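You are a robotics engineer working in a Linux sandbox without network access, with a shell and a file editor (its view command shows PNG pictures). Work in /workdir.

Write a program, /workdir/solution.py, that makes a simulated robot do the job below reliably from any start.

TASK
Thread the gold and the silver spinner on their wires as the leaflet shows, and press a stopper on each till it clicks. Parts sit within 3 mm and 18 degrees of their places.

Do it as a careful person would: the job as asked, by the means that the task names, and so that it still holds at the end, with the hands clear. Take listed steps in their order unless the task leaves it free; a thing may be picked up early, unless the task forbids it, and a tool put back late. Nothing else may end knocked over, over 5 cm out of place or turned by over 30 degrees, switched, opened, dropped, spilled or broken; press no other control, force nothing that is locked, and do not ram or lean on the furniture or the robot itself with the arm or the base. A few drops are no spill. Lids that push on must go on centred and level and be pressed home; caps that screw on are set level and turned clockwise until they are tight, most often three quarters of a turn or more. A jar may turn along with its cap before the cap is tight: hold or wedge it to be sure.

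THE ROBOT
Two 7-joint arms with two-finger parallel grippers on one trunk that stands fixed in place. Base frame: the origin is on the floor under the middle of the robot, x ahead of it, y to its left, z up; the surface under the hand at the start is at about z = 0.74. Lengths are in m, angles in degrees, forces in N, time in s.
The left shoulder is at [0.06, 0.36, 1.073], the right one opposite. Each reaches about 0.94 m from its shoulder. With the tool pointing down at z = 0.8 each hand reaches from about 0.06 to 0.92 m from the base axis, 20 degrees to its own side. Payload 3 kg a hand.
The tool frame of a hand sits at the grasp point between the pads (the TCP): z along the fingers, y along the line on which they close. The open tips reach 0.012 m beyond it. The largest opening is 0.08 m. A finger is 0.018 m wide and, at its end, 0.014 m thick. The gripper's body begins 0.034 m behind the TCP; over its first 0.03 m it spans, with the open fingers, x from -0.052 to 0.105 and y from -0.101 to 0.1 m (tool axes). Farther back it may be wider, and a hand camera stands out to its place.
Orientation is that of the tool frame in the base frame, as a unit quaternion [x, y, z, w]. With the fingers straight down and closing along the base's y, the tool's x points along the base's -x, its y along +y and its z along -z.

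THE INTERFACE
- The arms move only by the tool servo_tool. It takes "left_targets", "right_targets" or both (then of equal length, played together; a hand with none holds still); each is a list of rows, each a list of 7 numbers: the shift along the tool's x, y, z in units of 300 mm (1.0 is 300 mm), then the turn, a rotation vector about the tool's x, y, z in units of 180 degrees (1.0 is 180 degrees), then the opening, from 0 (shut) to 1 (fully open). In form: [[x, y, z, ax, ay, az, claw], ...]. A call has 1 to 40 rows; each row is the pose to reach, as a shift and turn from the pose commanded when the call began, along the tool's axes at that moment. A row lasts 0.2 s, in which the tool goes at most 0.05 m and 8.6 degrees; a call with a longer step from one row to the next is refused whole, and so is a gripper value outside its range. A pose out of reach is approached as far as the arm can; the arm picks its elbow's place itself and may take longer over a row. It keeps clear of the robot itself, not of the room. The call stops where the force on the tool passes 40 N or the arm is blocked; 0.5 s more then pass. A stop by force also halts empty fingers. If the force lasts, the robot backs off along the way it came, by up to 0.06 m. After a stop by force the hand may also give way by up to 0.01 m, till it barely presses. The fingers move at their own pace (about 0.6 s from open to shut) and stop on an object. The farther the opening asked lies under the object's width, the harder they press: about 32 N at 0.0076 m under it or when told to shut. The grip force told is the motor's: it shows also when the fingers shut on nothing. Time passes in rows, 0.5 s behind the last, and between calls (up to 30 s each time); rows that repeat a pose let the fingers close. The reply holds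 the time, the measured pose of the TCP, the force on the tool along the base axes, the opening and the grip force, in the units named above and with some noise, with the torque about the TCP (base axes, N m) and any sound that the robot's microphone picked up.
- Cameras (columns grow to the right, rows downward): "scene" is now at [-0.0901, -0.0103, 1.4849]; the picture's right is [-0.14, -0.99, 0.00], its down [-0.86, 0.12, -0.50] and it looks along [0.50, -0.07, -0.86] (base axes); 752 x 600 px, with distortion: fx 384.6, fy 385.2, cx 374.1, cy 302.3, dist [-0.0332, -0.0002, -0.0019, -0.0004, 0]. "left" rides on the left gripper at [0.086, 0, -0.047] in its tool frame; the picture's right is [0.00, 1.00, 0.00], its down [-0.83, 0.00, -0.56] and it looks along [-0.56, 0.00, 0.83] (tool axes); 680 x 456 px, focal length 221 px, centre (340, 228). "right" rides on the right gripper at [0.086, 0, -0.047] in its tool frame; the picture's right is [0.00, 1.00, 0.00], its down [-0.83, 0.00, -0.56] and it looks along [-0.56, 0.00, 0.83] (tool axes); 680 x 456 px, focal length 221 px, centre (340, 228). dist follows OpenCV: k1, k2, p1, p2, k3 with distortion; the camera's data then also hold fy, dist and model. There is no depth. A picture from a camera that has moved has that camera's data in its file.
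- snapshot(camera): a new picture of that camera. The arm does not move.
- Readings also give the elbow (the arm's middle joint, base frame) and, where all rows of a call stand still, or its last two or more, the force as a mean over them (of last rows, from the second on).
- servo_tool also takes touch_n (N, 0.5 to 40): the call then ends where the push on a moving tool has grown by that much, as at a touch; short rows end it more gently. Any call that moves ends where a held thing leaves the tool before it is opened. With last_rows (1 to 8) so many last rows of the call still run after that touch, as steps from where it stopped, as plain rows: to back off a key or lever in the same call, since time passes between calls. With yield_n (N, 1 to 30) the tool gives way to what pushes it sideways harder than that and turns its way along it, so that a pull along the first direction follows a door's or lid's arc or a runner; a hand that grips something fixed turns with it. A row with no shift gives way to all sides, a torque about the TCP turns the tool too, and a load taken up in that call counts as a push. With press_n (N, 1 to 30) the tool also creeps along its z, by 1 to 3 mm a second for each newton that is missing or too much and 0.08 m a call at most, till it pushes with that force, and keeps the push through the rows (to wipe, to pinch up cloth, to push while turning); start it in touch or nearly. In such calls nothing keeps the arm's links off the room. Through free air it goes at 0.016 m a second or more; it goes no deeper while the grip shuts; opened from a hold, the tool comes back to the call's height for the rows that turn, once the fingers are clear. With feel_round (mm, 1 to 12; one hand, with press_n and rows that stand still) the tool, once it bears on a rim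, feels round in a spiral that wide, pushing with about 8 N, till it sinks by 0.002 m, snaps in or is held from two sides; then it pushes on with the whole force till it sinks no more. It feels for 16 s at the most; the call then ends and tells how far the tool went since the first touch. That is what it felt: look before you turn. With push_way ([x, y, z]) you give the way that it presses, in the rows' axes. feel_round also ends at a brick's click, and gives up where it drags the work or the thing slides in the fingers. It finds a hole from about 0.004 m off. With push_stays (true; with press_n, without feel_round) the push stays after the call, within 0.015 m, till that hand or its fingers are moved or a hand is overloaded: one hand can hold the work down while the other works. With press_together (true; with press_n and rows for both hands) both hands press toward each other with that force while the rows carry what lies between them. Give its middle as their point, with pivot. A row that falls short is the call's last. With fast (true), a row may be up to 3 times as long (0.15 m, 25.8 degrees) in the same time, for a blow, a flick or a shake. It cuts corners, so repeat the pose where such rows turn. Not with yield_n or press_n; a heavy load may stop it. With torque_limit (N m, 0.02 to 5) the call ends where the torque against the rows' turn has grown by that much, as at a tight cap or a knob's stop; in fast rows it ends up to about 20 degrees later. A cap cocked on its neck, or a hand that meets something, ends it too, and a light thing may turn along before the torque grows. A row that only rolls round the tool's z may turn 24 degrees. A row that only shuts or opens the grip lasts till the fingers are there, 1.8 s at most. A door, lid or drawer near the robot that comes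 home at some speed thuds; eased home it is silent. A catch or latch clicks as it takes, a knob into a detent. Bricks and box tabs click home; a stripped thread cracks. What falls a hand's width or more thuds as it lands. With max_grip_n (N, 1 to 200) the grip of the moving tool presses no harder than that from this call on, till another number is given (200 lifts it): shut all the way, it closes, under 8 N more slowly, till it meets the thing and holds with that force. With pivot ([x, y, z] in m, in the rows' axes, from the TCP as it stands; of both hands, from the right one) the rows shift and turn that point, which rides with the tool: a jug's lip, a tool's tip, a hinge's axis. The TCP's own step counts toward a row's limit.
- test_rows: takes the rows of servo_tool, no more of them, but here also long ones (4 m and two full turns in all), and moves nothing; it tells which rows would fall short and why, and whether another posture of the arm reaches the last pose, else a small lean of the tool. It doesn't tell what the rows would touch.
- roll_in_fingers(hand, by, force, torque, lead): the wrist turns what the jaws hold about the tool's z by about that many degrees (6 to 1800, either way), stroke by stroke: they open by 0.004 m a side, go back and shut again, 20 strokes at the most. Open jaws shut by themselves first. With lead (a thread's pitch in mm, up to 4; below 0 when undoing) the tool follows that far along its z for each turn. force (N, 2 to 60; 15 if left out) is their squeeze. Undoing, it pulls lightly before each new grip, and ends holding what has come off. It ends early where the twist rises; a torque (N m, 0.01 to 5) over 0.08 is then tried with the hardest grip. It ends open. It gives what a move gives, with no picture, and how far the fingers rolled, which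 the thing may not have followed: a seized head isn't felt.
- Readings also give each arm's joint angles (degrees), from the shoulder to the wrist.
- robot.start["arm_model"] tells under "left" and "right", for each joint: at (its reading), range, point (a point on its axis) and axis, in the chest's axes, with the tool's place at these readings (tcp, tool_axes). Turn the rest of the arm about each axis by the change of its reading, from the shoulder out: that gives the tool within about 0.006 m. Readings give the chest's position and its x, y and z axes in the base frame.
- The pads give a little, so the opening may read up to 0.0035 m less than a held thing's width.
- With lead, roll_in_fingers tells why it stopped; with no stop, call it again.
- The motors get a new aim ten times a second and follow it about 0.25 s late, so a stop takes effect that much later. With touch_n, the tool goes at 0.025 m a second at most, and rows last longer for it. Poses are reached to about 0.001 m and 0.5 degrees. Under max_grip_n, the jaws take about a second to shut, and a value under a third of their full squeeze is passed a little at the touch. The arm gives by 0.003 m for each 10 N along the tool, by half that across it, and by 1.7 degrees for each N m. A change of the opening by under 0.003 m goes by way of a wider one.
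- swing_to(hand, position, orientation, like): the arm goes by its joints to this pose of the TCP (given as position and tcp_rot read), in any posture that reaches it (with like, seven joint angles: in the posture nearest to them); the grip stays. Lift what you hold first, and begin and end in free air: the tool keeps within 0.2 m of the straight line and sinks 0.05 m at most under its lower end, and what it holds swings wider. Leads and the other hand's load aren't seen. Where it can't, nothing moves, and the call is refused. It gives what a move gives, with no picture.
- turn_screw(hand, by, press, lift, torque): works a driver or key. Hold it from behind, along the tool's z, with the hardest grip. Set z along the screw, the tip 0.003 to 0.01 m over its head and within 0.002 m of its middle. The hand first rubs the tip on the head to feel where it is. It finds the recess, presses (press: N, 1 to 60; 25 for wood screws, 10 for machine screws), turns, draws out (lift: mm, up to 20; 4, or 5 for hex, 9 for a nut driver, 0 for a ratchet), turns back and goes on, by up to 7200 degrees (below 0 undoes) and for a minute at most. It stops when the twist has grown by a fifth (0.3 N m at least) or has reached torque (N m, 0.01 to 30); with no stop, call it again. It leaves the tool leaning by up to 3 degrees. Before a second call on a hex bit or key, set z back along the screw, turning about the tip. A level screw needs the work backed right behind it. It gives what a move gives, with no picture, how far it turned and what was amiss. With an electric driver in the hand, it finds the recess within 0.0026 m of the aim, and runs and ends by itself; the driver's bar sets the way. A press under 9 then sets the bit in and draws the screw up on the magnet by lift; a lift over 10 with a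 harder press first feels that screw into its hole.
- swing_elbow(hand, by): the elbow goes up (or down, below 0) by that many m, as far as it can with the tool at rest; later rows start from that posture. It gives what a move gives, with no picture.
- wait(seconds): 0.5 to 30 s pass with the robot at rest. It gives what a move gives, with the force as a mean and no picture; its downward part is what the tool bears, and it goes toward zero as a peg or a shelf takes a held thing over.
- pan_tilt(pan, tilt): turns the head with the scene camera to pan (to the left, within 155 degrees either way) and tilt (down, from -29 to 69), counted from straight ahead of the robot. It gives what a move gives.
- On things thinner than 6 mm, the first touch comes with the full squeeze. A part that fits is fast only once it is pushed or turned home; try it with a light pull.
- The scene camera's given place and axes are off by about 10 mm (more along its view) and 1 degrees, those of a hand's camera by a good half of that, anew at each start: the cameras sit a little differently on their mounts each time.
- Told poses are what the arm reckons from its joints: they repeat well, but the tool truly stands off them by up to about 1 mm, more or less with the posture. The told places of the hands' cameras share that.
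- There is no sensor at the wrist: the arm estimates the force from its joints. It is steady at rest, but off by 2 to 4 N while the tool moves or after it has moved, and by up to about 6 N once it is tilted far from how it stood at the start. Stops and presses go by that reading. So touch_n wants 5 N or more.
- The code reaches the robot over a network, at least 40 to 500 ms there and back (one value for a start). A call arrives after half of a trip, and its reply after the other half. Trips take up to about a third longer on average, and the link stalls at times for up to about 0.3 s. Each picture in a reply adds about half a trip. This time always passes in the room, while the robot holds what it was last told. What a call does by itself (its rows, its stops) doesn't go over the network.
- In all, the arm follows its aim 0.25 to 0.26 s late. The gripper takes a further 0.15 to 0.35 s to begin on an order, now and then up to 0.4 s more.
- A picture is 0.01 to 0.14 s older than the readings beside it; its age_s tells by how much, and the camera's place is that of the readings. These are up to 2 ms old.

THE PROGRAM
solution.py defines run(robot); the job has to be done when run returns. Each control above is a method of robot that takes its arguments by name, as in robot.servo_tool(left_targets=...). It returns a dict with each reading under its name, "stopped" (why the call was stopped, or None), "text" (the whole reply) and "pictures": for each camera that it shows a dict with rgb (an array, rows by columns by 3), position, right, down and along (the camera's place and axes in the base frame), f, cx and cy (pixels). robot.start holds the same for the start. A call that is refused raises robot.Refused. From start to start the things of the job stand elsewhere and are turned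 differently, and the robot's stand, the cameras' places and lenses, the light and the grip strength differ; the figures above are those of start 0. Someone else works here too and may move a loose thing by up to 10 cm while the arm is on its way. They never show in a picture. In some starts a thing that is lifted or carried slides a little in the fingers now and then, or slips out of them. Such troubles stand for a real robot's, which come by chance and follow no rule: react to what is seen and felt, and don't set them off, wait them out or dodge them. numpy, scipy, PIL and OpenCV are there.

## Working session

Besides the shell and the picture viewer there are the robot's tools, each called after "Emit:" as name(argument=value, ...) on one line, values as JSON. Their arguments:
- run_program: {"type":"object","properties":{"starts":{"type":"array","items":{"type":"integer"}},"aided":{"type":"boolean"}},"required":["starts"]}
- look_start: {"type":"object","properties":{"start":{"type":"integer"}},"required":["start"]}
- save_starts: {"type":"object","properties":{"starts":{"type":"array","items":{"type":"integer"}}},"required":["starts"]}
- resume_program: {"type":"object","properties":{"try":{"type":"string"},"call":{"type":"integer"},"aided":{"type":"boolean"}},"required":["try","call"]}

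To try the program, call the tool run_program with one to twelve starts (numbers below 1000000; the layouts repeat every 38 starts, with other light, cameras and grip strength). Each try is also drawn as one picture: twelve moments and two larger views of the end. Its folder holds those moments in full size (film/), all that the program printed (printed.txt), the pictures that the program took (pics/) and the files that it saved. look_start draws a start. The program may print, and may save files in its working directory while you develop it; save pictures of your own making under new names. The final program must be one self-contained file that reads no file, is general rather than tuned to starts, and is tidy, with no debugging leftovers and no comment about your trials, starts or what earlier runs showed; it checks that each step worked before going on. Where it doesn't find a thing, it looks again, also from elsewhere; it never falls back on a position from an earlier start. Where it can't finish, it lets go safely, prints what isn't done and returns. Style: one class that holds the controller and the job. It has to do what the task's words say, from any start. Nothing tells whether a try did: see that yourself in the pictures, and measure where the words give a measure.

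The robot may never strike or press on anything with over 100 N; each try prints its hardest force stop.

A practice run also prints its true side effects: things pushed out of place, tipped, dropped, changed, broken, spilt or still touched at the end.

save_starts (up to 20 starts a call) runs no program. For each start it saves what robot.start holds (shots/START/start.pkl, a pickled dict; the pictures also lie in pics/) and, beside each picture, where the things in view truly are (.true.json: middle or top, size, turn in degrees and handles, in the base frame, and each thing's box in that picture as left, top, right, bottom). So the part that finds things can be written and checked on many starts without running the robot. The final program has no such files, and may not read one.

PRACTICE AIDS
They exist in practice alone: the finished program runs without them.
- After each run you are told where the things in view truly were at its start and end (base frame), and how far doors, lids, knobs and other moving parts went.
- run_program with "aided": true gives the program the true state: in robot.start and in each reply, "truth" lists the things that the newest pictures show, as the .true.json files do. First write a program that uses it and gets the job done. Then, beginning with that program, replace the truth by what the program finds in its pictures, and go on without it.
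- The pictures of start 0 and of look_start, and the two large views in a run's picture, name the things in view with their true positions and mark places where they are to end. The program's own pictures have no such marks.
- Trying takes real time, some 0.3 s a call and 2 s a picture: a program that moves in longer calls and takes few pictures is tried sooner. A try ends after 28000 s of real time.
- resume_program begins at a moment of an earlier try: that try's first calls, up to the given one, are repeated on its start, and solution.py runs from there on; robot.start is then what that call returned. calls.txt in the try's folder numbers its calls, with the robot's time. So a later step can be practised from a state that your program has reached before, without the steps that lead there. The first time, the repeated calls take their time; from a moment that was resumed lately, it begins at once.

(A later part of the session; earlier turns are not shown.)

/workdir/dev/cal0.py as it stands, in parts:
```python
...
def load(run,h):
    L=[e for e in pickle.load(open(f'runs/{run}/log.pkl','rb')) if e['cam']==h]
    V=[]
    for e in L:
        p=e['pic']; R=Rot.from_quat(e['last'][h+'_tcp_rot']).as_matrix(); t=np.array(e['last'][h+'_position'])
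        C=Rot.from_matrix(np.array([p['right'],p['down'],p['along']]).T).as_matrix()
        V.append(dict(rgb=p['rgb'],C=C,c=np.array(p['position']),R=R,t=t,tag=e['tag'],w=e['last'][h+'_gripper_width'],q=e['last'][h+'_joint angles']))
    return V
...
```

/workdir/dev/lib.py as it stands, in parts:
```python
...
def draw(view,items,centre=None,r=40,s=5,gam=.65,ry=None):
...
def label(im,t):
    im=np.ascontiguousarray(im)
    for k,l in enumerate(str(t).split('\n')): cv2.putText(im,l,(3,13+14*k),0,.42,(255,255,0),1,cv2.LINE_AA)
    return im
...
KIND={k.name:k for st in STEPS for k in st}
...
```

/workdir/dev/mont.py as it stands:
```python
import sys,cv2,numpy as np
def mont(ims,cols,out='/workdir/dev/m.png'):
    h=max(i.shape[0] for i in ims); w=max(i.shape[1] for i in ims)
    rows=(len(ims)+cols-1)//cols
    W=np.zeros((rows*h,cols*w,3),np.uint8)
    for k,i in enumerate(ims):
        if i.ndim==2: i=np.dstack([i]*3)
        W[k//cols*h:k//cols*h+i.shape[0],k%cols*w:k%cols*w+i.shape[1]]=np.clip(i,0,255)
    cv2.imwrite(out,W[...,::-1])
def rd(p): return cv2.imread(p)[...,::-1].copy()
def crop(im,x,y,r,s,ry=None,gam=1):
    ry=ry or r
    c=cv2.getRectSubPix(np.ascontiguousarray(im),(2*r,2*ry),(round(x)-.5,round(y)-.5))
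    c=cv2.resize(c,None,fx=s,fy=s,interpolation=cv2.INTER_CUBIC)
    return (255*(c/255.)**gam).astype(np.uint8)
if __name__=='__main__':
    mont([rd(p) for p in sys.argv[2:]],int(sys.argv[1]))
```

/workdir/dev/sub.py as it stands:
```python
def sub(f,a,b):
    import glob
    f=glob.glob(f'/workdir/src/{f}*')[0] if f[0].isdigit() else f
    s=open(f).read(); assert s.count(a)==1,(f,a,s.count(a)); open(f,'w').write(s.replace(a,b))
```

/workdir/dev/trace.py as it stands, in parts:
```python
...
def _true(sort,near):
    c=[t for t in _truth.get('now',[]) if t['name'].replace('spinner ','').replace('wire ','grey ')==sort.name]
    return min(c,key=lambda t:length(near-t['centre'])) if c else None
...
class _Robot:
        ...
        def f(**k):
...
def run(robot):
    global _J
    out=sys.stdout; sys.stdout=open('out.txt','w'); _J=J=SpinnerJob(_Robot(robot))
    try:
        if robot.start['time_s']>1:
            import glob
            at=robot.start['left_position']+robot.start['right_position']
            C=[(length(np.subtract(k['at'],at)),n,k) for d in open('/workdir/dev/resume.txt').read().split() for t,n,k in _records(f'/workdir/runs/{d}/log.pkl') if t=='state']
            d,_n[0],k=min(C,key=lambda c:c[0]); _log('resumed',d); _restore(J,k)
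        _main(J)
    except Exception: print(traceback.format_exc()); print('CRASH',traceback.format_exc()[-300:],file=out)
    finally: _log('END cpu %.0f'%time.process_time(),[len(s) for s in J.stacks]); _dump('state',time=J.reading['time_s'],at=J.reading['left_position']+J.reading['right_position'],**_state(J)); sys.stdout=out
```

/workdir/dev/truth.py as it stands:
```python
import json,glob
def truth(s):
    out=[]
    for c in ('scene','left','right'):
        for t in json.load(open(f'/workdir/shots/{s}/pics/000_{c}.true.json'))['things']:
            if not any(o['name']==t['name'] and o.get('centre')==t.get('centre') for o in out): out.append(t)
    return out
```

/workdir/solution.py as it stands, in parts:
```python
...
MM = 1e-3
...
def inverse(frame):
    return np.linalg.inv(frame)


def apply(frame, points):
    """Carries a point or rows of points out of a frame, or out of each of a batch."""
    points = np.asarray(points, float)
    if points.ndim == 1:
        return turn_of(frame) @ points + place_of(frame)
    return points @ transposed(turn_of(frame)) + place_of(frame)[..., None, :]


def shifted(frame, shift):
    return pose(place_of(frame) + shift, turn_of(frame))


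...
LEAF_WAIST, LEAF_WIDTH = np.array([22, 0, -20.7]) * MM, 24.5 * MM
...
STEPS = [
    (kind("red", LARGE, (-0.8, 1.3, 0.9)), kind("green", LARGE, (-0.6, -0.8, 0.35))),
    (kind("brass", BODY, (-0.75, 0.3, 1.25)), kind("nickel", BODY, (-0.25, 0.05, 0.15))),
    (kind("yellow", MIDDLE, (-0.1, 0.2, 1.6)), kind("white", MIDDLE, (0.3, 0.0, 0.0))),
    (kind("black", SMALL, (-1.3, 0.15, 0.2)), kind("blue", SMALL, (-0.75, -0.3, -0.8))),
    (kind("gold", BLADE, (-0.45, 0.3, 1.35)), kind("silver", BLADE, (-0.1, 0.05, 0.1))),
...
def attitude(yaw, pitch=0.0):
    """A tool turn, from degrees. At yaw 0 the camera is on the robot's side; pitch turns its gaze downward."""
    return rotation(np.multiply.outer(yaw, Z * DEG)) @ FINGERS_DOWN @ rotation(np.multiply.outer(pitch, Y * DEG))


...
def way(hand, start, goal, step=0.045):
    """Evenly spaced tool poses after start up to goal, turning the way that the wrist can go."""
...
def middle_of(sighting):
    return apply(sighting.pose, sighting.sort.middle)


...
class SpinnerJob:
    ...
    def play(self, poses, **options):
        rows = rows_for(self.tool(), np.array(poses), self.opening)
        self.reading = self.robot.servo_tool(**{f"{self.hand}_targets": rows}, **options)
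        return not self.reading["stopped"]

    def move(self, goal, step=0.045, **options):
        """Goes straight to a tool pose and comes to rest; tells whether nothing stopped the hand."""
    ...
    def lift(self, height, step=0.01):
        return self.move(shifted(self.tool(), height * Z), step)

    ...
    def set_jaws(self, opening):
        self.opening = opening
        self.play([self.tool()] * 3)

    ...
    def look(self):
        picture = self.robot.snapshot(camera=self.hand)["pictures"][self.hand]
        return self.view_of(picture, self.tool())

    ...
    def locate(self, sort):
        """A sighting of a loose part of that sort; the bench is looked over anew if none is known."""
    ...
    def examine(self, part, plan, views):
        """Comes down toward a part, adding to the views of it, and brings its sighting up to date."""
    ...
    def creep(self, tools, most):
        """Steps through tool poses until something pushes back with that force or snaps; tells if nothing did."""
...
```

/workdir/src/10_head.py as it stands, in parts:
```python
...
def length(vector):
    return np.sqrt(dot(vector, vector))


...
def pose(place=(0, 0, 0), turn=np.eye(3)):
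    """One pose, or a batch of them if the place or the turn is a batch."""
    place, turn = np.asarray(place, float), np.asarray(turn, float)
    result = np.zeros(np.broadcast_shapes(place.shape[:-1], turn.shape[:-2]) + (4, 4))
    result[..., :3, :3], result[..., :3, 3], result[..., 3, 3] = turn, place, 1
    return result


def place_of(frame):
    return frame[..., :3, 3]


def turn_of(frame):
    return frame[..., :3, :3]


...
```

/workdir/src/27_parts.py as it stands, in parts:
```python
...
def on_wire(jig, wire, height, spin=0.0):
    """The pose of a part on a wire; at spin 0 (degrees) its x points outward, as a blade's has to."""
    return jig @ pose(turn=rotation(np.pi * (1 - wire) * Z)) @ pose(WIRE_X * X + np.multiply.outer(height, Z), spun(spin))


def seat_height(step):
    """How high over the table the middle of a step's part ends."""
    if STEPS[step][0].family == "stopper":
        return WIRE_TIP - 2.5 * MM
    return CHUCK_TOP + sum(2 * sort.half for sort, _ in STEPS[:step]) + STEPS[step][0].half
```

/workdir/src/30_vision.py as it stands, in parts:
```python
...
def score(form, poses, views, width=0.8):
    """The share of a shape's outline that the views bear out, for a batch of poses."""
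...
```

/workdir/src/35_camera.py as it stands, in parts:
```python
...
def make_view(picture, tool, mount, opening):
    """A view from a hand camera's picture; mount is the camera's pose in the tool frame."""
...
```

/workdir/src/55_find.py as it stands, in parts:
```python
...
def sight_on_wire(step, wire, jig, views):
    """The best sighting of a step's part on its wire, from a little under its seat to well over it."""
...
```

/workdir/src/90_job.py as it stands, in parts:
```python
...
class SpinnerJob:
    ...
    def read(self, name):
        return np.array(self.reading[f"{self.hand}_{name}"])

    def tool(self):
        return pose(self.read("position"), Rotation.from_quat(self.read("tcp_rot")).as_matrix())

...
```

Emit:
run_program(starts=[0,1], aided=true)

```text
start 0: the program ran to its end; ended at 1131 s after 554 calls; force stops 0; side effects: spin gold2 is still touched; picture: runs/012_start0/film.png
truly, at the start (base frame, m): spinner jig middle [0.456, -0.042, 0.811], turned -7.0 degrees; red bead middle [0.781, 0.016, 0.747], turned 127.0 degrees; brass spinner body middle [0.765, 0.305, 0.753], turned 5.0 degrees; yellow bead middle [0.684, 0.271, 0.755], turned -96.0 degrees; black bead middle [0.681, 0.143, 0.76], turned 88.0 degrees; gold spinner blade middle [0.462, 0.076, 0.744], turned 75.0 degrees; orange bead middle [0.613, 0.206, 0.76], turned 88.0 degrees; green bead middle [0.757, -0.04, 0.747], turned -20.0 degrees; nickel spinner body middle [0.609, 0.069, 0.753], turned -138.0 degrees; white bead middle [0.605, -0.407, 0.746], turned 70.0 degrees; blue bead middle [0.665, -0.194, 0.76], turned -83.0 degrees; silver spinner blade middle [0.668, -0.095, 0.744], turned 52.0 degrees; pink bead middle [0.602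, -0.262, 0.76], turned -83.0 degrees; wire stopper middle [0.498, 0.045, 0.746], turned 5.0 degrees; wire stopper middle [0.754, -0.103, 0.746], turned 172.0 degrees; silver spinner board middle [0.627, -0.259, 0.769], turned -83.0 degrees
truly, at the end (base frame, m): spinner jig middle [0.456, -0.042, 0.811], turned -7.0 degrees; red bead middle [0.401, -0.036, 0.794], turned -77.0 degrees; brass spinner body middle [0.402, -0.035, 0.815], turned -4.0 degrees; yellow bead middle [0.413, -0.129, 0.952], turned 164.0 degrees; gold spinner blade middle [0.462, 0.076, 0.744], turned 75.0 degrees; green bead middle [0.511, -0.049, 0.794], turned -13.0 degrees; nickel spinner body middle [0.609, 0.069, 0.753], turned -138.0 degrees; white bead middle [0.605, -0.407, 0.746], turned 70.0 degrees; silver spinner blade middle [0.668, -0.095, 0.744], turned 52.0 degrees; wire stopper middle [0.498, 0.045, 0.746], turned 5.0 degrees; silver spinner board middle [0.627, -0.259, 0.769], turned -83.0 degrees
CRASH ^^^^^
  File "solution.py", line 1149, in travel
    self.reach(goal)
    ~~~~~~~~~~^^^^^^
  File "solution.py", line 1134, in reach
    raise RuntimeError(f"the {self.hand} hand didn't arrive ({self.reading['stopped'] or 'it fell short'})")
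RuntimeError: the left hand didn't arrive (it fell short)

start 1: the program ran to its end; ended at 456 s after 273 calls; force stops 0; side effects: none; picture: runs/012_start1/film.png
truly, at the start (base frame, m): spinner jig middle [0.552, 0.0, 0.811], turned -168.0 degrees; red bead middle [0.659, 0.388, 0.747], turned -112.0 degrees; brass spinner body middle [0.781, 0.133, 0.753], turned -14.0 degrees; yellow bead middle [0.505, 0.266, 0.746], turned -156.0 degrees; black bead middle [0.665, 0.191, 0.76], turned 89.0 degrees; gold spinner blade middle [0.784, 0.3, 0.744], turned -134.0 degrees; orange bead middle [0.597, 0.253, 0.76], turned 89.0 degrees; green bead middle [0.783, 0.018, 0.747], turned 168.0 degrees; nickel spinner body middle [0.715, 0.092, 0.753], turned -39.0 degrees; white bead middle [0.556, -0.251, 0.755], turned 121.0 degrees; blue bead middle [0.683, -0.183, 0.76], turned -90.0 degrees; silver spinner blade middle [0.742, -0.026, 0.744], turned -102.0 degrees; pink bead middle [0.613, -0.243, 0.76], turned -90.0 degrees; wire stopper middle [0.737, 0.001, 0.746], turned -52.0 degrees; wire stopper middle [0.566, -0.336, 0.755], turned 147.0 degrees; silver spinner board middle [0.638, -0.243, 0.769], turned -90.0 degrees
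truly, at the end (base frame, m): spinner jig middle [0.552, 0.0, 0.811], turned -168.0 degrees; red bead middle [0.605, 0.011, 0.794], turned -116.0 degrees; brass spinner body middle [0.605, 0.011, 0.815], turned -14.0 degrees; yellow bead middle [0.623, 0.061, 0.746], turned -94.0 degrees; gold spinner blade middle [0.784, 0.3, 0.744], turned -134.0 degrees; orange bead middle [0.597, 0.253, 0.76], turned 89.0 degrees; green bead middle [0.497, -0.011, 0.794], turned 164.0 degrees; nickel spinner body middle [0.499, -0.011, 0.815], turned -40.0 degrees; silver spinner blade middle [0.742, -0.026, 0.744], turned -102.0 degrees; wire stopper middle [0.566, -0.336, 0.755], turned 147.0 degrees; gold spinner board middle [0.622, 0.252, 0.769], turned -91.0 degrees; silver spinner board middle [0.638, -0.243, 0.769], turned -90.0 degrees; spinner leaflet middle [0.926, -0.019, 0.873], turned -92.0 degrees
CRASH  * Z))
    ~~~~~~~~~~~^^^^^^^^^^^^^^^^^^^^^^^^^^^^^^^
  File "solution.py", line 1148, in travel
    self.check_hold()
    ~~~~~~~~~~~~~~~^^
  File "solution.py", line 1159, in check_hold
    raise RuntimeError(f"the {name} is not in the fingers")
RuntimeError: the yellow bead is not in the fingers
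```

```bash
cd /workdir; head -60 runs/012_start0/out.txt | cut -c1-190; wc -l runs/012_start*/out.txt; grep -h -v "sight\|fit_jig\|plan_carry" runs/012_start0/out.txt | tail -n +12 | head -50 | cut -c1-170
```

```text
   0     0 ===== red bead
  34    59 place_jig [455.7 -42.1 740. ] t0 y-7 
  34    59 find_parts 14 of 14 nick:0.44 whit:0.44 (32s)
  34    59 plan_carry l c2.9(0.7,0.7) p-10>-10 w16 o[1.5 8. ] 
  38    93 sight red bead 0.54 [780.6  16.4 747. ] t0 y0 TRUE err [-0.4  0.4 -0. ] t0 y127 
  40    95 sight red bead 0.09 [780.7  16.3 747. ] t0 y0 TRUE err [-3.3 50.3  0. ] t0 y127 
Trying again: the red bead isn't where it was seen.
  41    98 ===== red bead
  74   157 find_parts 14 of 14 nick:0.40 grey:0.44 grey:0.44 whit:0.42 (34s)
  74   157 plan_carry r c2.6(0.7,0.5) p-10>-10 w16 o[1.5 8. ] 
  78   191 sight red bead 0.58 [783.7 -34.4 747. ] t0 y-0 TRUE err [-0.3 -0.4  0. ] t0 y127 
  80   193 sight red bead 0.61 [784.  -34.4 746.5] t0 y0 TRUE err [ 0.  -0.4 -0.5] t0 y127 
  82   195 sight red bead 0.56 [783.9 -34.4 747. ] t0 y0 TRUE err [-0.1 -0.4 -0. ] t0 y127 
  82   195 plan_carry r c2.4(0.6,0.5) p-10>-10 w16 o[-0.  8.] 
  88   204 set_jaws width 14.6 F[ 0.4 -0.7 -0.5] 
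  95   217 fit_jig True 0.66 [456.6 -42.2 740. ] t0 y-7 
  95   217 sight_in_hand 0.56 moved [ 2.1 -0.1 -0.7] turned [0. 0. 0.] TRUE err [ 1.5 -0.4  0.5] t0 y-77 
  97   220 sight_in_hand 0.32 moved [-1.6  0.   1.3] turned [0. 0. 0.] TRUE err [ 0.3 -0.3  1.5] t0 y-77 
  97   220 fit_jig True 0.66 [456.3 -42.3 740. ] t0 y-7 
 103   229 creep True 901.4:0/0 898.8:-0/1 897.7:0/2 895.1:-0/1 891.9:0/1 890.5:0/1
 110   242 fit_jig True 0.71 [455.9 -42.5 740. ] t0 y-7 
 110   242 sight_on_wire red bead 0.59 dz-0.1 [401.6 -36.1 794.3] t0 y173 TRUE err [ 0.6 -0.1  0.3] t0 y-77 
 110   242 ===== green bead
 110   242 plan_carry r c1.5(0.8,0.0) p0>0 w16 o[-0.  7.] 
 116   250 sight green bead 0.56 [756.6 -40.  747.1] t0 y0 TRUE err [-0.4  0.   0.1] t0 y-20 
 118   252 sight green bead 0.56 [756.8 -40.  746.6] t0 y0 TRUE err [-0.2 -0.  -0.4] t0 y-20 
 120   255 sight green bead 0.52 [757.  -40.1 746. ] t0 y-0 TRUE err [ 0.  -0.1 -1. ] t0 y-20 
 120   255 plan_carry r c1.8(0.5,0.0) p0>0 w16 o[-0.  8.] 
 126   263 set_jaws width 14.4 F[ 1.3  0.6 -0.5] 
 131   270 fit_jig True 0.65 [455.1 -42.1 740. ] t0 y-7 
 131   270 sight_in_hand -0.02 moved [ 0.3  0.  -0.8] turned [0. 0. 0.] TRUE err [ 0.9  0.5 -0. ] t0 y-12 
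 133   273 sight_in_hand -0.02 moved [-0.6  0.   0.4] turned [0. 0. 0.] TRUE err [0.2 0.7 1. ] t0 y-12 
 133   273 fit_jig True 0.68 [455.2 -42.  740. ] t0 y-7 
 139   283 creep True 900.9:0/0 898.4:0/2 895.4:-0/1 894.8:1/4 891.0:0/1 889.8:-1/5
 146   294 fit_jig True 0.70 [455.5 -42.3 740. ] t0 y-7 
 146   294 sight_on_wire green bead 0.28 dz1.6 [510.5 -48.9 796. ] t0 y-7 TRUE err [-0.5 -0.9  2. ] t0 y-13 
 150   301 fit_jig True 0.65 [456.2 -42.2 740. ] t0 y-7 
 150   301 sight_on_wire green bead 0.28 dz0.9 [511.3 -48.8 795.3] t0 y-7 TRUE err [ 0.3 -0.8  1.3] t0 y-13 
 154   308 fit_jig True 0.69 [456.5 -41.9 740. ] t0 y-7 
 154   308 sight_on_wire green bead 0.16 dz-0.2 [511.3 -48.4 794.2] t0 y-7 TRUE err [ 0.3 -0.4  0.2] t0 y-13 
Trying again: the green bead isn't on its wire.
 155   311 ===== green bead
 189   372 find_parts 12 of 13 grey:0.43 (51s)
 222   462 find_parts 12 of 13 grey:0.42 nick:0.38 whit:0.41 (64s)
 222   462 ===== brass body
 222   462 plan_carry l c1.9(0.6,1.0) p0>0 w13 o[-0.  1.] 
 224   462    left hand would fall short: row 8, 9, 10 (row 8: the arm would meet the other arm; short by 0.119 m and 10.0 degrees; no clear posture reaches the las
 224   462 can_reach NO 
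 224   462 plan_carry l c1.9(0.6,1.0) p0>0 w13 o[-0.  1.] 
 226   462    left hand would fall short: row 8, 9, 10 (row 8: the arm would meet the other arm; short by 0.119 m and 4.0 degrees; no clear posture reaches the last
 226   462 can_reach NO 
 226   462 plan_carry l c1.9(0.6,1.0) p0>0 w13 o[-0.  1.] 
 228   462    left hand would fall short: row 8, 9, 10 (row 8: the arm would meet the other arm; short by 0.119 m and 12.0 degrees; no clear posture reaches the las
 228   462 can_reach NO 
 228   462 plan_carry l c1.9(0.6,1.0) p0>0 w13 o[-0.  1.] 
 230   462    left hand would fall short: row 8, 9, 10 (row 8: the arm would meet the other arm; short by 0.119 m and 17.0 degrees; no clear posture reaches the las
 230   462 can_reach NO 
 230   462 plan_carry l c1.9(0.6,1.0) p0>0 w13 o[-0.  1.] 
 232   462    left hand would fall short: row 8, 9, 10 (row 8: the arm would meet the other arm; short by 0.119 m and 3.0 degrees; no clear posture reaches the last
 232   462 can_reach NO 
  219 runs/012_start0/out.txt
  156 runs/012_start1/out.txt
  375 total
Trying again: the green bead isn't on its wire.
 155   311 ===== green bead
 189   372 find_parts 12 of 13 grey:0.43 (51s)
 222   462 find_parts 12 of 13 grey:0.42 nick:0.38 whit:0.41 (64s)
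 222   462 ===== brass body
 224   462    left hand would fall short: row 8, 9, 10 (row 8: the arm would meet the other arm; short by 0.119 m and 10.0 degrees; no clear posture reaches the las
 224   462 can_reach NO 
 226   462    left hand would fall short: row 8, 9, 10 (row 8: the arm would meet the other arm; short by 0.119 m and 4.0 degrees; no clear posture reaches the last
 226   462 can_reach NO 
 228   462    left hand would fall short: row 8, 9, 10 (row 8: the arm would meet the other arm; short by 0.119 m and 12.0 degrees; no clear posture reaches the las
 228   462 can_reach NO 
 230   462    left hand would fall short: row 8, 9, 10 (row 8: the arm would meet the other arm; short by 0.119 m and 17.0 degrees; no clear posture reaches the las
 230   462 can_reach NO 
 232   462    left hand would fall short: row 8, 9, 10 (row 8: the arm would meet the other arm; short by 0.119 m and 3.0 degrees; no clear posture reaches the last
 232   462 can_reach NO 
 234   462    left hand would fall short: row 8, 9, 10 (row 8: the arm would meet the other arm; short by 0.119 m and 19.0 degrees; no clear posture reaches the las
 234   462 can_reach NO 
 236   462    left hand would fall short: row 9, 10, 11 (row 9: the arm would meet the other arm; short by 0.118 m and 255.0 degrees; no clear posture reaches the l
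 236   462 can_reach NO 
 238   462    left hand would fall short: row 9, 10, 11 (row 9: the arm would meet the other arm; short by 0.12 m and 26.0 degrees; no clear posture reaches the las
 238   462 can_reach NO 
 249   522    left hand would fall short: row 9, 10, 11, 12 (row 9: joint 1, 7 at its end (1 is at the shoulder); short by 0.022 m and 96.0 degrees; another posture
 249   522 can_reach NO 
 255   535 set_jaws width 12.7 F[-2.1 -0.8  1.4] 
 268   556 creep True 900.7:0/0 899.8:0/0 896.2:-0/1 895.1:-0/1 892.4:0/1 890.2:0/1
 275   568 ===== yellow bead
 291   612 set_jaws width 12.5 F[-1.3  0.   1.5] 
 303   630 creep False 902.9:0/0 900.3:1/1 899.0:2/1 899.2:4/1
 309   638 creep False 903.5:0/0 900.0:0/0 899.1:0/1 898.1:5/3
 315   647 creep False 903.3:0/0 900.3:1/0 898.8:0/0 897.6:5/3
 321   655 creep False 903.0:0/0 900.7:-0/0 899.0:2/1 899.0:8/2
 327   664 creep False 902.9:0/0 900.7:-0/0 898.2:-0/1 897.8:4/3
 335   675 creep True 902.7:0/0 900.5:0/0 898.9:0/0 896.2:-0/1 893.9:-0/0 891.6:0/1
Trying again: the yellow bead isn't on its wire.
 352   710 ===== yellow bead
 385   768 find_parts 11 of 12 grey:0.45 whit:0.41 (41s)
 395   808    left hand would fall short: row 3, 4, 5 (row 3: the arm would meet the other arm; short by 0.104 m and 22.0 degrees; no clear posture reaches the last
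 395   808 can_reach NO 
 396   808    left hand would fall short: row 7, 8, 9, 10, 11, 12 (row 7: joint 7 at its end (1 is at the shoulder); short by 0.004 m and 32.0 degrees; no clear pos
 396   808 can_reach NO 
 412   871 set_jaws width 12.5 F[0.9 4.6 2.5] 
 426   894 creep True 894.5:0/0 892.1:0/2 889.0:1/1 888.2:0/3 885.2:1/2 883.5:3/3
 428   896   ! None thud [399.9 -36.8 858.3] [-0.5, -1.1, -2.4]
Trying again: the yellow bead isn't on its wire.
 442   925 ===== yellow bead
 475   984 find_parts 11 of 12  (42s)
 498  1047 set_jaws width 12.0 F[ 2.1 -1.4  0.1] 
 509  1066 creep False 894.5:0/0 892.2:0/0 891.3:5/1
 515  1075 creep False 894.1:0/0 891.4:0/0 891.1:3/1 890.9:11/1
 521  1083 creep False 894.8:0/0 891.8:0/1 890.1:3/1 889.8:8/3
```

```bash
cd /workdir; export OMP_NUM_THREADS=1; sed -n 100,103p runs/012_start0/calls.txt | cut -c1-250; cat >> dev/lib.py <<'E'
def records(d):
    with open(glob.glob(f'/workdir/runs/{d}/log.pkl')[0],'rb') as f:
        while f.peek(1): yield pickle.load(f)
def as_sighting(a): return a and Record(sort=KIND[a[0]],pose=a[1],rating=.5)
def shots(d,by=None):
    for t,n,k in records(d):
        if t!='shot' or by and k['by'] not in by.split(): continue
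        r=Record(**k,n=n,run=d); p={**r.picture}; p['rgb']=np.uint8(np.minimum(cv2.imdecode(p['rgb'],1)*r.gains[r.hand],255)); r.view=make_view(p,r.tool,r.mounts[r.hand],r.width)
        r.held=as_sighting(r.held); r.loose=[as_sighting(a) for a in r.loose]; r.stacks=[[as_sighting(a) for a in s] for s in r.stacks]; r.bench=r.bench and Record(**r.bench); yield r
def true_of(r,sort,near):
    c=[t for t in r.truth if t['name'].replace('spinner ','').replace('wire ','grey ')==sort.name]
    return min(c,key=lambda t:length(near-t['centre'])) if c else None
E
python - <<'E'
exec(open('/workdir/dev/lib.py').read())
ims=[]
for d in ('012_start0','012_start1'):
    for r in list(shots(d,'aim'))[:12]:
        P=r.tool@r.held.pose; t=true_of(r,r.held.sort,place_of(P))
        ims.append(label(draw(r.view,[(r.held.sort.detail,P)],r=40,s=3,ry=32),'%d %s t%d'%(r.n,(place_of(P)-t['centre'])@turn_of(r.tool)*1e3,t['tilt']) if t else ''))
mont(ims,6)
E
grep -v "sight \|fit_jig\|plan_carry\|can_reach\|would fall" runs/012_start1/out.txt | head -48 | cut -c1-150
```

```text
100 224.6 s servo_tool
101 226.2 s servo_tool
102 227.8 s servo_tool
103 229.2 s servo_tool
   0     0 ===== red bead
  34    52 place_jig [551.5  -0.1 740. ] t0 y-169 
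  34    52 find_parts 14 of 14 whit:0.30 (19s)
  48    90 set_jaws width 14.3 F[ 0.7 -0.2 -1. ] 
  53    96 sight_in_hand 0.62 moved [-0.6 -0.   0.5] turned [-0.  0. -0.] TRUE err [-0.9 -0.3  1.4] t0 y-116 
  55    98 sight_in_hand 0.67 moved [ 0.1 -0.  -0.1] turned [0. 0. 0.] TRUE err [-0.5  0.3  1.7] t0 y-116 
  61   107 creep True 900.5:0/0 898.3:0/1 895.7:1/0 893.9:1/0 892.1:1/2 889.4:2/4
  68   117 sight_on_wire red bead 0.46 dz0.4 [605.6  11.4 794.8] t0 y12 TRUE err [0.6 0.4 0.8] t0 y-116 
  68   117 ===== green bead
  84   137 set_jaws width 14.5 F[ 0.1  0.5 -0.7] 
  90   144 sight_in_hand 0.58 moved [-0.7 -0.   0.6] turned [-0.  0.  0.] TRUE err [-0.7  0.   1.3] t0 y163 
  92   146 sight_in_hand 0.50 moved [-0.7  0.   0.5] turned [ 0.  0. -0.] TRUE err [-0.9  0.4  2.3] t0 y164 
  97   153 creep False 903.3:0/0 899.6:1/1 898.7:1/0 897.2:4/1 896.7:8/4
  99   155 sight_in_hand 0.52 moved [-0.  0. -0.] turned [0. 0. 0.] TRUE err [-1.2 -0.1  2.2] t0 y163 
 105   163 creep True 902.9:0/0 900.7:-0/0 897.4:1/1 896.4:1/0 894.0:0/1 890.6:0/2
 112   173 sight_on_wire green bead 0.32 dz1.1 [496.9 -10.9 795.5] t0 y-169 TRUE err [-1.1  0.1  1.5] t0 y164 
 112   173 ===== brass body
 128   190 set_jaws width 13.2 F[-0.6 -0.7 -1. ] 
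 133   196 sight_in_hand 0.46 moved [-2.5 -0.1  1.7] turned [ 0.1  1.7 -0. ] TRUE err [-1.6 -0.4  1.9] t0 y-15 
 135   198 sight_in_hand 0.44 moved [ 0.7  0.  -0.3] turned [-0.2  1.6 -0. ] TRUE err [-1.2 -0.1  1.5] t2 y-14 
 141   206 creep True 900.1:0/0 898.8:-0/1 896.1:-0/1 894.9:2/1 891.1:0/2 890.6:0/4
 148   218 sight_on_wire brass body 0.46 dz0.5 [605.8  11.9 815.3] t1 y12 TRUE err [0.8 0.9 0.3] t0 y-14 
 148   218 ===== nickel body
Trying again: the nickel body isn't where it was seen.
 159   230 ===== nickel body
 192   282 find_parts 11 of 11 nick:0.45 whit:0.35 (44s)
 207   328 set_jaws width 12.3 F[0.9 0.8 1.9] 
 213   335 sight_in_hand 0.47 moved [-2.9  0.   1.9] turned [ 0.  -1.4  0. ] TRUE err [-2.7 -0.   2.4] t0 y-40 
 215   337 sight_in_hand 0.50 moved [ 2.1 -0.2 -1.3] turned [-0.3 -0.3 -0. ] TRUE err [-0.4 -0.2  1.4] t1 y-40 
 221   346 creep True 900.4:0/0 898.2:1/0 896.8:1/1 894.3:2/4 891.2:1/5 889.4:2/5
 228   356 sight_on_wire nickel body 0.20 dz2.1 [496.9 -10.8 816.9] t2 y-168 TRUE err [-2.1  0.2  1.9] t0 y-40 
 232   362 sight_on_wire nickel body 0.17 dz1.7 [497.1 -12.3 816.5] t1 y-168 TRUE err [-1.9 -1.3  1.5] t0 y-40 
 236   368 sight_on_wire nickel body 0.50 dz-0.5 [498.5 -11.5 814.3] t2 y-168 TRUE err [-0.5 -0.5 -0.7] t0 y-40 
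 236   368 ===== yellow bead
 268   448 set_jaws width 11.7 F[-0.1  1.2 -2. ] 
 272   452   ! stopped in row 9 (left hand): the held thing left the tool; the commanded pose is now the measured one thud [607.8  11.2 944. ] [-0.6, 
Trying again: the left hand didn't arrive (stopped in row 9 (left hand): the held thing left the tool; the commanded pose is now the measured one).
Traceback (most recent call last):
  File "solution.py", line 1533, in run
    self.add_part(wire)
    ~~~~~~~~~~~~~^^^^^^
  File "solution.py", line 1605, in _a
    _log('=====',STEPS[len(J.stacks[wire])][wire].name); _dump('state',time=J.reading['time_s'],at=J.reading['left_position']+J.reading['right_positio
                                                                                                                                                      
  File "solution.py", line 1509, in add_part
    self.thread(wire)
    ~~~~~~~~~~~^^^^^^
  File "solution.py", line 1444, in thread
```

View /workdir/dev/m.png

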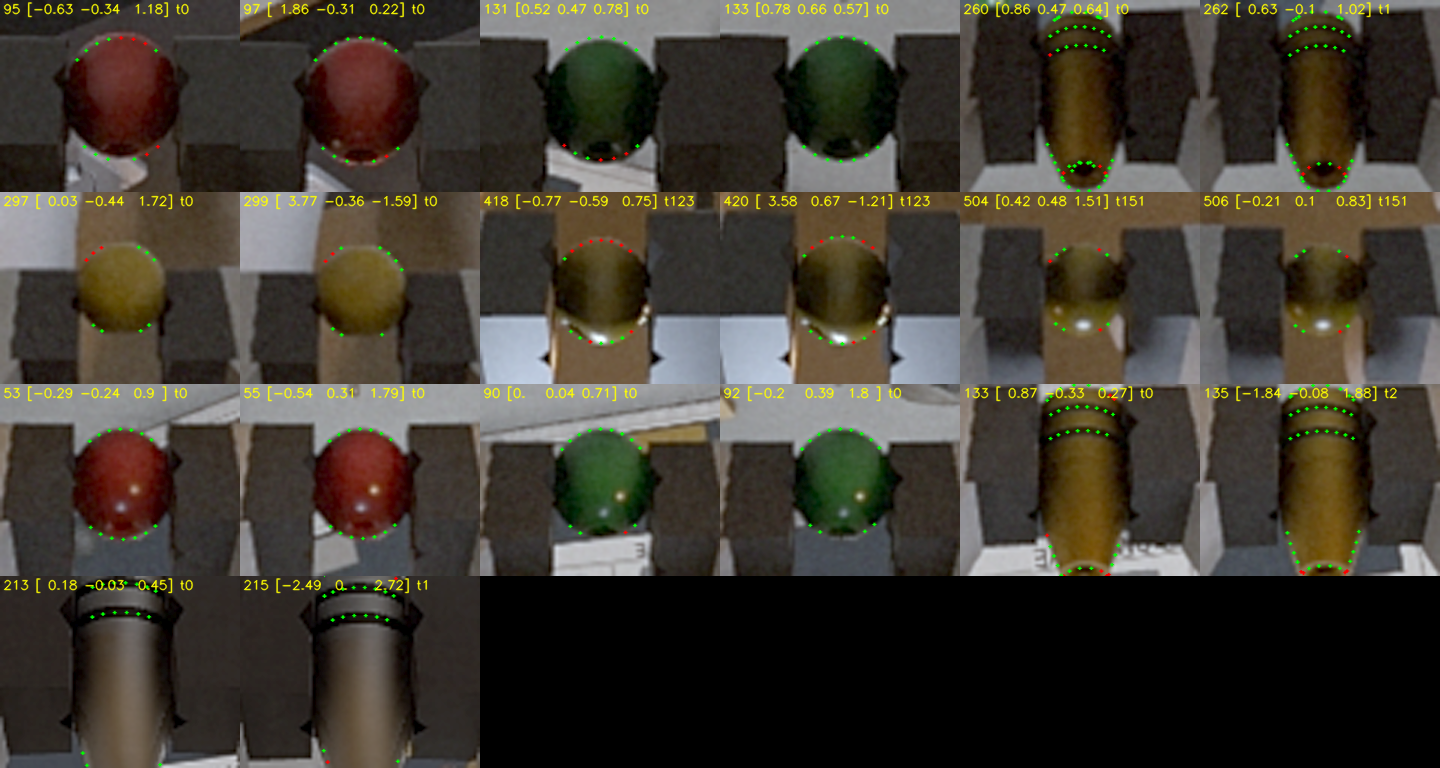

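```bash
cd /workdir; export OMP_NUM_THREADS=1; grep -B6 "width 11.7" runs/012_start1/out.txt | cut -c1-150; grep -B1 "set_jaws" runs/012_start*/out.txt -h | grep -v "^--" | cut -c11-70 | paste - -;  grep -B4 "nickel body isn't where" runs/012_start1/out.txt | cut -c1-150; python - <<'E'
exec(open('/workdir/dev/lib.py').read())
ims=[]
for d in ('012_start0','012_start1'):
    S=list(shots(d,'inspect'))
    for r in S[:6]:
        w=int(len(r.stacks[0])>len(r.stacks[1])) if r.n<260 else 0; st=len(r.stacks[w]); P=on_wire(r.bench.jig,w,seat_height(st)); f=sight_on_wire(st,w,r.bench.jig,[r.view])
        ims.append(label(draw(r.view,[(f.sort.shape,f.pose)],r=34,s=3,ry=44),'%d %.2f %.2f\n%s'%(r.n,f.rating,score(f.sort.shape,f.pose[None],[r.view])[0],f.colour)))
mont(ims,6)
E
```

```text
 252   368 can_reach NO 
 252   368 plan_carry l c3.9(0.6,0.7) p10>10 w14 o[-3.  9.] (7s)
 258   433 sight yellow bead 0.69 [504.3 266.1 746.2] t0 y-0 TRUE err [-0.7  0.1  0.2] t0 y-156 
 260   435 sight yellow bead 0.71 [504.5 266.1 746. ] t0 y0 TRUE err [-0.5  0.1  0. ] t0 y-156 
 262   437 sight yellow bead 0.70 [504.5 266.2 746. ] t0 y0 TRUE err [-0.5  0.2  0. ] t0 y-156 
 262   437 plan_carry l c2.7(0.2,0.5) p10>10 w14 o[-0.  9.] (4s)
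 268   448 set_jaws width 11.7 F[-0.1  1.2 -2. ] 
 plan_carry r c2.4(0.6,0.5) p-10>-10 w16 o[-0.  8.] 	 set_jaws width 14.6 F[ 0.4 -0.7 -0.5] 
 plan_carry r c1.8(0.5,0.0) p0>0 w16 o[-0.  8.] 	 set_jaws width 14.4 F[ 1.3  0.6 -0.5] 
 plan_carry l c2.2(0.4,0.8) p10>10 w13 o[-0.6  2.1] 	 set_jaws width 12.7 F[-2.1 -0.8  1.4] 
 plan_carry l c9.5(4.4,0.7) p-30>-30 w14 o[6. 9.] (10s)	 set_jaws width 12.5 F[-1.3  0.   1.5] 
 plan_carry r c11.8(2.0,5.5) p44>-70 w14 o[-6.  9.] (12s)	 set_jaws width 12.5 F[0.9 4.6 2.5] 
 plan_carry l c5.7(0.1,1.4) p40>-50 w14 o[-6.  9.] 	 set_jaws width 12.0 F[ 2.1 -1.4  0.1] 
 plan_carry l c1.2(0.3,0.1) p0>0 w16 o[-0.  7.] 	 set_jaws width 14.3 F[ 0.7 -0.2 -1. ] 
 plan_carry l c3.0(1.2,0.3) p-10>-10 w16 o[1.5 8. ] 	 set_jaws width 14.5 F[ 0.1  0.5 -0.7] 
 plan_carry l c0.8(0.4,0.1) p0>0 w13 o[-0.  1.] 	 set_jaws width 13.2 F[-0.6 -0.7 -1. ] 
 plan_carry r c1.1(0.6,0.1) p0>0 w13 o[-0.  1.] 	 set_jaws width 12.3 F[0.9 0.8 1.9] 
 plan_carry l c2.7(0.2,0.5) p10>10 w14 o[-0.  9.] (4s)	 set_jaws width 11.7 F[-0.1  1.2 -2. ] 
 148   218 plan_carry l c1.0(0.2,0.0) p0>0 w13 o[-0.  2.] 
 154   224 sight nickel body 0.44 [714.8  93.1 753. ] t0 y0 TRUE err [-0.2  1.1 -0. ] t0 y-39 
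 156   226 sight nickel body 0.21 [714.9  93.1 753. ] t0 y-0 TRUE err [28.9 66.1  0. ] t0 y-42 
 158   228 sight nickel body 0.15 [715.   93.2 753.7] t0 y-0 TRUE err [29.  66.2  0.7] t0 y-42 
Trying again: the nickel body isn't where it was seen.
```

View /workdir/dev/m.png

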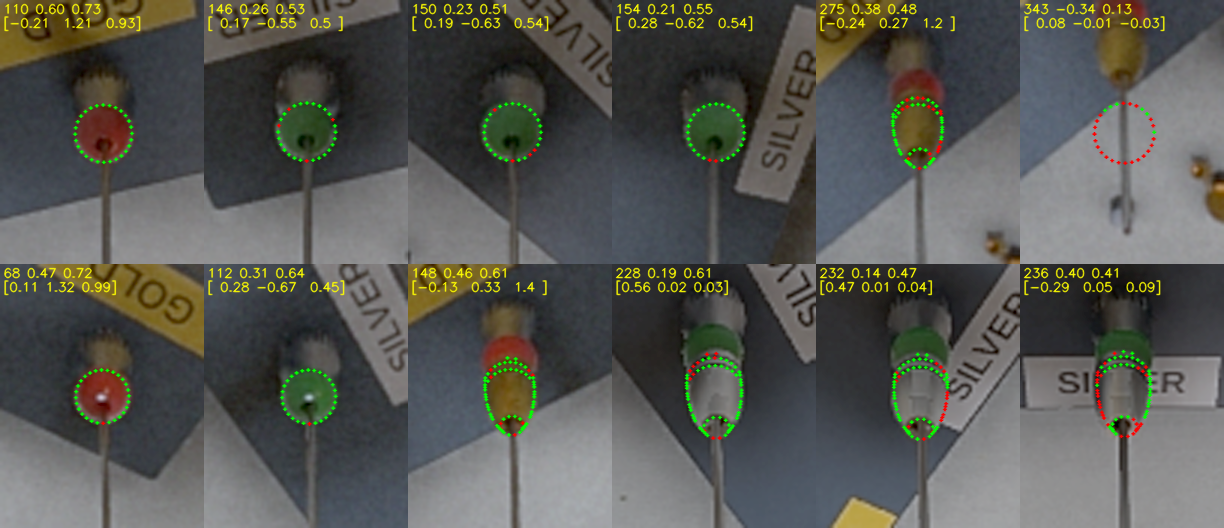

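```bash
cd /workdir; echo 012_start0 > dev/resume.txt; cat > dev/exp5.py <<'E'
def _main(J):
    K={s.name:s for st in STEPS for s in st}
    def raw(d,n=1,hold=0):
        T=J.tool(); J.play([shifted(T,np.array(d)*MM*(k+1)/n) for k in range(n)]+[shifted(T,np.array(d)*MM)]*hold)
    part=J.locate(K['blue bead']); R=attitude(7); J.examine(part,Record(hand='right',pick=Record(tool=pose(place_of(part.pose)+Z*.005,R))),[])
    c=place_of(part.pose); J.opening=.02
    for name,seq in (('down1',[(0,0,-1)]*6),('x1',[(1,0,0)]*3+[(-1,0,0)]*4),('y1',[(0,1,0)]*3+[(0,-1,0)]*4),('up2',[(0,0,2)]*5),('down2',[(0,0,-2)]*5),('still',[(0,0,0)]*3)):
        if name=='down1': p0=place_of(J.tool())*1e3
        o=[]
        for d in seq: raw(d,1,2); p0=p0+d; o.append(place_of(J.tool())*1e3-p0)
        print(name,*o)
    for name,seq in (('dz',[(0,z) for z in (13,12,11,10,9,8,7,5.5,4,2.5,1)]),('dx',[(x,7) for x in (-10,-8,-6,-4,-2,0,2,5,8,9,10)])):
        o=[]
        for x,z in seq:
            G=pose(c-R@[x*MM,0,z*MM],R); J.move(shifted(G,Z*.003)); J.move(G,.0015); J.set_jaws(0); o.append('%s:%.1f'%(apply(inverse(J.tool()),c)[::2]*1e3,J.read('gripper_width')*1e3)); J.set_jaws(.02)
        print(name,*o)
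    J.lift(.03)
    part=J.locate(K['silver blade']); R=attitude(20,-20); top=lambda:apply(part.pose,LEAF_WAIST); 
    for d in ((0,.03,0),(.03,0,0)):
        J.examine(part,Record(hand='right',pick=Record(tool=pose(top()+Z*.012,R))),[]); J.opening=0
        edge=R@[9*MM,0,12*MM]; G=pose(top()-edge,R); J.move(shifted(G,Z*.008)); J.creep(shifted(G,np.outer(np.arange(6,-4,-1),Z*MM)),3); J.look()
        J.play(way(J.hand,J.tool(),shifted(J.tool(),d),.003),press_n=5); print(J.reading['text'][-200:],J.tool()[:3,3]*1e3,J.read('wrist_force')); J.lift(.03); J.look(); t=_true(part.sort,top()); print(t)
        part.pose=shifted(part.pose,t['centre']-middle_of(part))
E
cat src/*.py dev/trace.py dev/exp5.py > solution.py
```

```text
(no output)
```

Emit:
resume_program(try="012_start0", call=110, aided=true)

```text
start 0: the program crashed; ended at 242 s after 0 calls; force stops 0; side effects: none; picture: runs/013_start0/film.png
truly, at the start (base frame, m): spinner jig middle [0.456, -0.042, 0.811], turned -7.0 degrees; red bead middle [0.781, 0.016, 0.747], turned 127.0 degrees; brass spinner body middle [0.765, 0.305, 0.753], turned 5.0 degrees; yellow bead middle [0.684, 0.271, 0.755], turned -96.0 degrees; black bead middle [0.681, 0.143, 0.76], turned 88.0 degrees; gold spinner blade middle [0.462, 0.076, 0.744], turned 75.0 degrees; orange bead middle [0.613, 0.206, 0.76], turned 88.0 degrees; green bead middle [0.757, -0.04, 0.747], turned -20.0 degrees; nickel spinner body middle [0.609, 0.069, 0.753], turned -138.0 degrees; white bead middle [0.605, -0.407, 0.746], turned 70.0 degrees; blue bead middle [0.665, -0.194, 0.76], turned -83.0 degrees; silver spinner blade middle [0.668, -0.095, 0.744], turned 52.0 degrees; pink bead middle [0.602, -0.262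, 0.76], turned -83.0 degrees; wire stopper middle [0.498, 0.045, 0.746], turned 5.0 degrees; wire stopper middle [0.754, -0.103, 0.746], turned 172.0 degrees; silver spinner board middle [0.627, -0.259, 0.769], turned -83.0 degrees
truly, at the end (base frame, m): spinner jig middle [0.456, -0.042, 0.811], turned -7.0 degrees; red bead middle [0.401, -0.036, 0.794], turned -77.0 degrees; brass spinner body middle [0.765, 0.305, 0.753], turned 5.0 degrees; yellow bead middle [0.684, 0.271, 0.755], turned -96.0 degrees; gold spinner blade middle [0.462, 0.076, 0.744], turned 75.0 degrees; orange bead middle [0.613, 0.206, 0.76], turned 88.0 degrees; green bead middle [0.757, -0.04, 0.747], turned -20.0 degrees; nickel spinner body middle [0.609, 0.069, 0.753], turned -138.0 degrees; white bead middle [0.605, -0.407, 0.746], turned 70.0 degrees; blue bead middle [0.665, -0.194, 0.76], turned -83.0 degrees; silver spinner blade middle [0.668, -0.095, 0.744], turned 52.0 degrees; pink bead middle [0.602, -0.262, 0.76], turned -83.0 degrees; wire stopper middle [0.498, 0.045, 0.746], turned 5.0 degrees; wire stopper middle [0.754, -0.103, 0.746], turned 172.0 degrees; silver spinner board middle [0.627, -0.259, 0.769], turned -83.0 degrees; gold spinner board middle [0.638, 0.205, 0.769], turned -92.0 degrees
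Traceback (most recent call last):
  File "solution.py", line 1617, in run
    out=sys.stdout; sys.stdout=open('out.txt','w'); _J=J=SpinnerJob(_Robot(robot))
                                                         ~~~~~~~~~~^^^^^^^^^^^^^^^
  File "solution.py", line 1094, in __init__
    self.mounts[self.hand] = inverse(self.tool()) @ told_camera(robot.start["pictures"][self.hand])
                                                                ~~~~~~~~~~~~~~~~~~~~~~~^^^^^^^^^^^
KeyError: 'left'
```

```bash
cd /workdir; grep -v set_jaws runs/013*/out.txt | cut -c1-260
```

```text
(no output)
```

```bash
cd /workdir; python - <<'E'
exec(open('dev/sub.py').read())
sub('dev/trace.py','''    global _J
''','''    global _J
    if 'arm_model' not in robot.start or robot.start.get('time_s',9)>1: robot.start={**robot.wait(seconds=.5),'pictures':pickle.load(open('/workdir/shots/0/start.pkl','rb'))['pictures']}
''')
E
cat src/*.py dev/trace.py dev/exp5.py > solution.py
```

```text
(no output)
```

Emit:
resume_program(try="012_start0", call=110, aided=true)

```text
start 0: the program ran to its end; ended at 493 s after 165 calls; force stops 0; side effects: none; picture: runs/014_start0/film.png
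truly, at the start (base frame, m): spinner jig middle [0.456, -0.042, 0.811], turned -7.0 degrees; red bead middle [0.781, 0.016, 0.747], turned 127.0 degrees; brass spinner body middle [0.765, 0.305, 0.753], turned 5.0 degrees; yellow bead middle [0.684, 0.271, 0.755], turned -96.0 degrees; black bead middle [0.681, 0.143, 0.76], turned 88.0 degrees; gold spinner blade middle [0.462, 0.076, 0.744], turned 75.0 degrees; orange bead middle [0.613, 0.206, 0.76], turned 88.0 degrees; green bead middle [0.757, -0.04, 0.747], turned -20.0 degrees; nickel spinner body middle [0.609, 0.069, 0.753], turned -138.0 degrees; white bead middle [0.605, -0.407, 0.746], turned 70.0 degrees; blue bead middle [0.665, -0.194, 0.76], turned -83.0 degrees; silver spinner blade middle [0.668, -0.095, 0.744], turned 52.0 degrees; pink bead middle [0.602, -0.262, 0.76], turned -83.0 degrees; wire stopper middle [0.498, 0.045, 0.746], turned 5.0 degrees; wire stopper middle [0.754, -0.103, 0.746], turned 172.0 degrees; silver spinner board middle [0.627, -0.259, 0.769], turned -83.0 degrees
truly, at the end (base frame, m): spinner jig middle [0.456, -0.042, 0.811], turned -7.0 degrees; red bead middle [0.402, -0.035, 0.794], turned -77.0 degrees; brass spinner body middle [0.765, 0.305, 0.753], turned 5.0 degrees; yellow bead middle [0.684, 0.271, 0.755], turned -96.0 degrees; black bead middle [0.681, 0.143, 0.76], turned 88.0 degrees; gold spinner blade middle [0.462, 0.076, 0.744], turned 75.0 degrees; green bead middle [0.757, -0.04, 0.747], turned -20.0 degrees; nickel spinner body middle [0.609, 0.069, 0.753], turned -138.0 degrees; white bead middle [0.605, -0.407, 0.746], turned 70.0 degrees; blue bead middle [0.689, -0.192, 0.76], turned 27.0 degrees; silver spinner blade middle [0.668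, -0.092, 0.744], turned 51.0 degrees; wire stopper middle [0.498, 0.045, 0.746], turned 5.0 degrees; wire stopper middle [0.754, -0.103, 0.746], turned 172.0 degrees; silver spinner board middle [0.645, -0.253, 0.769], turned -88.0 degrees; spinner leaflet middle [0.922, -0.074, 0.873], turned -91.0 degrees; gold spinner board middle [0.638, 0.205, 0.769], turned -92.0 degrees
```

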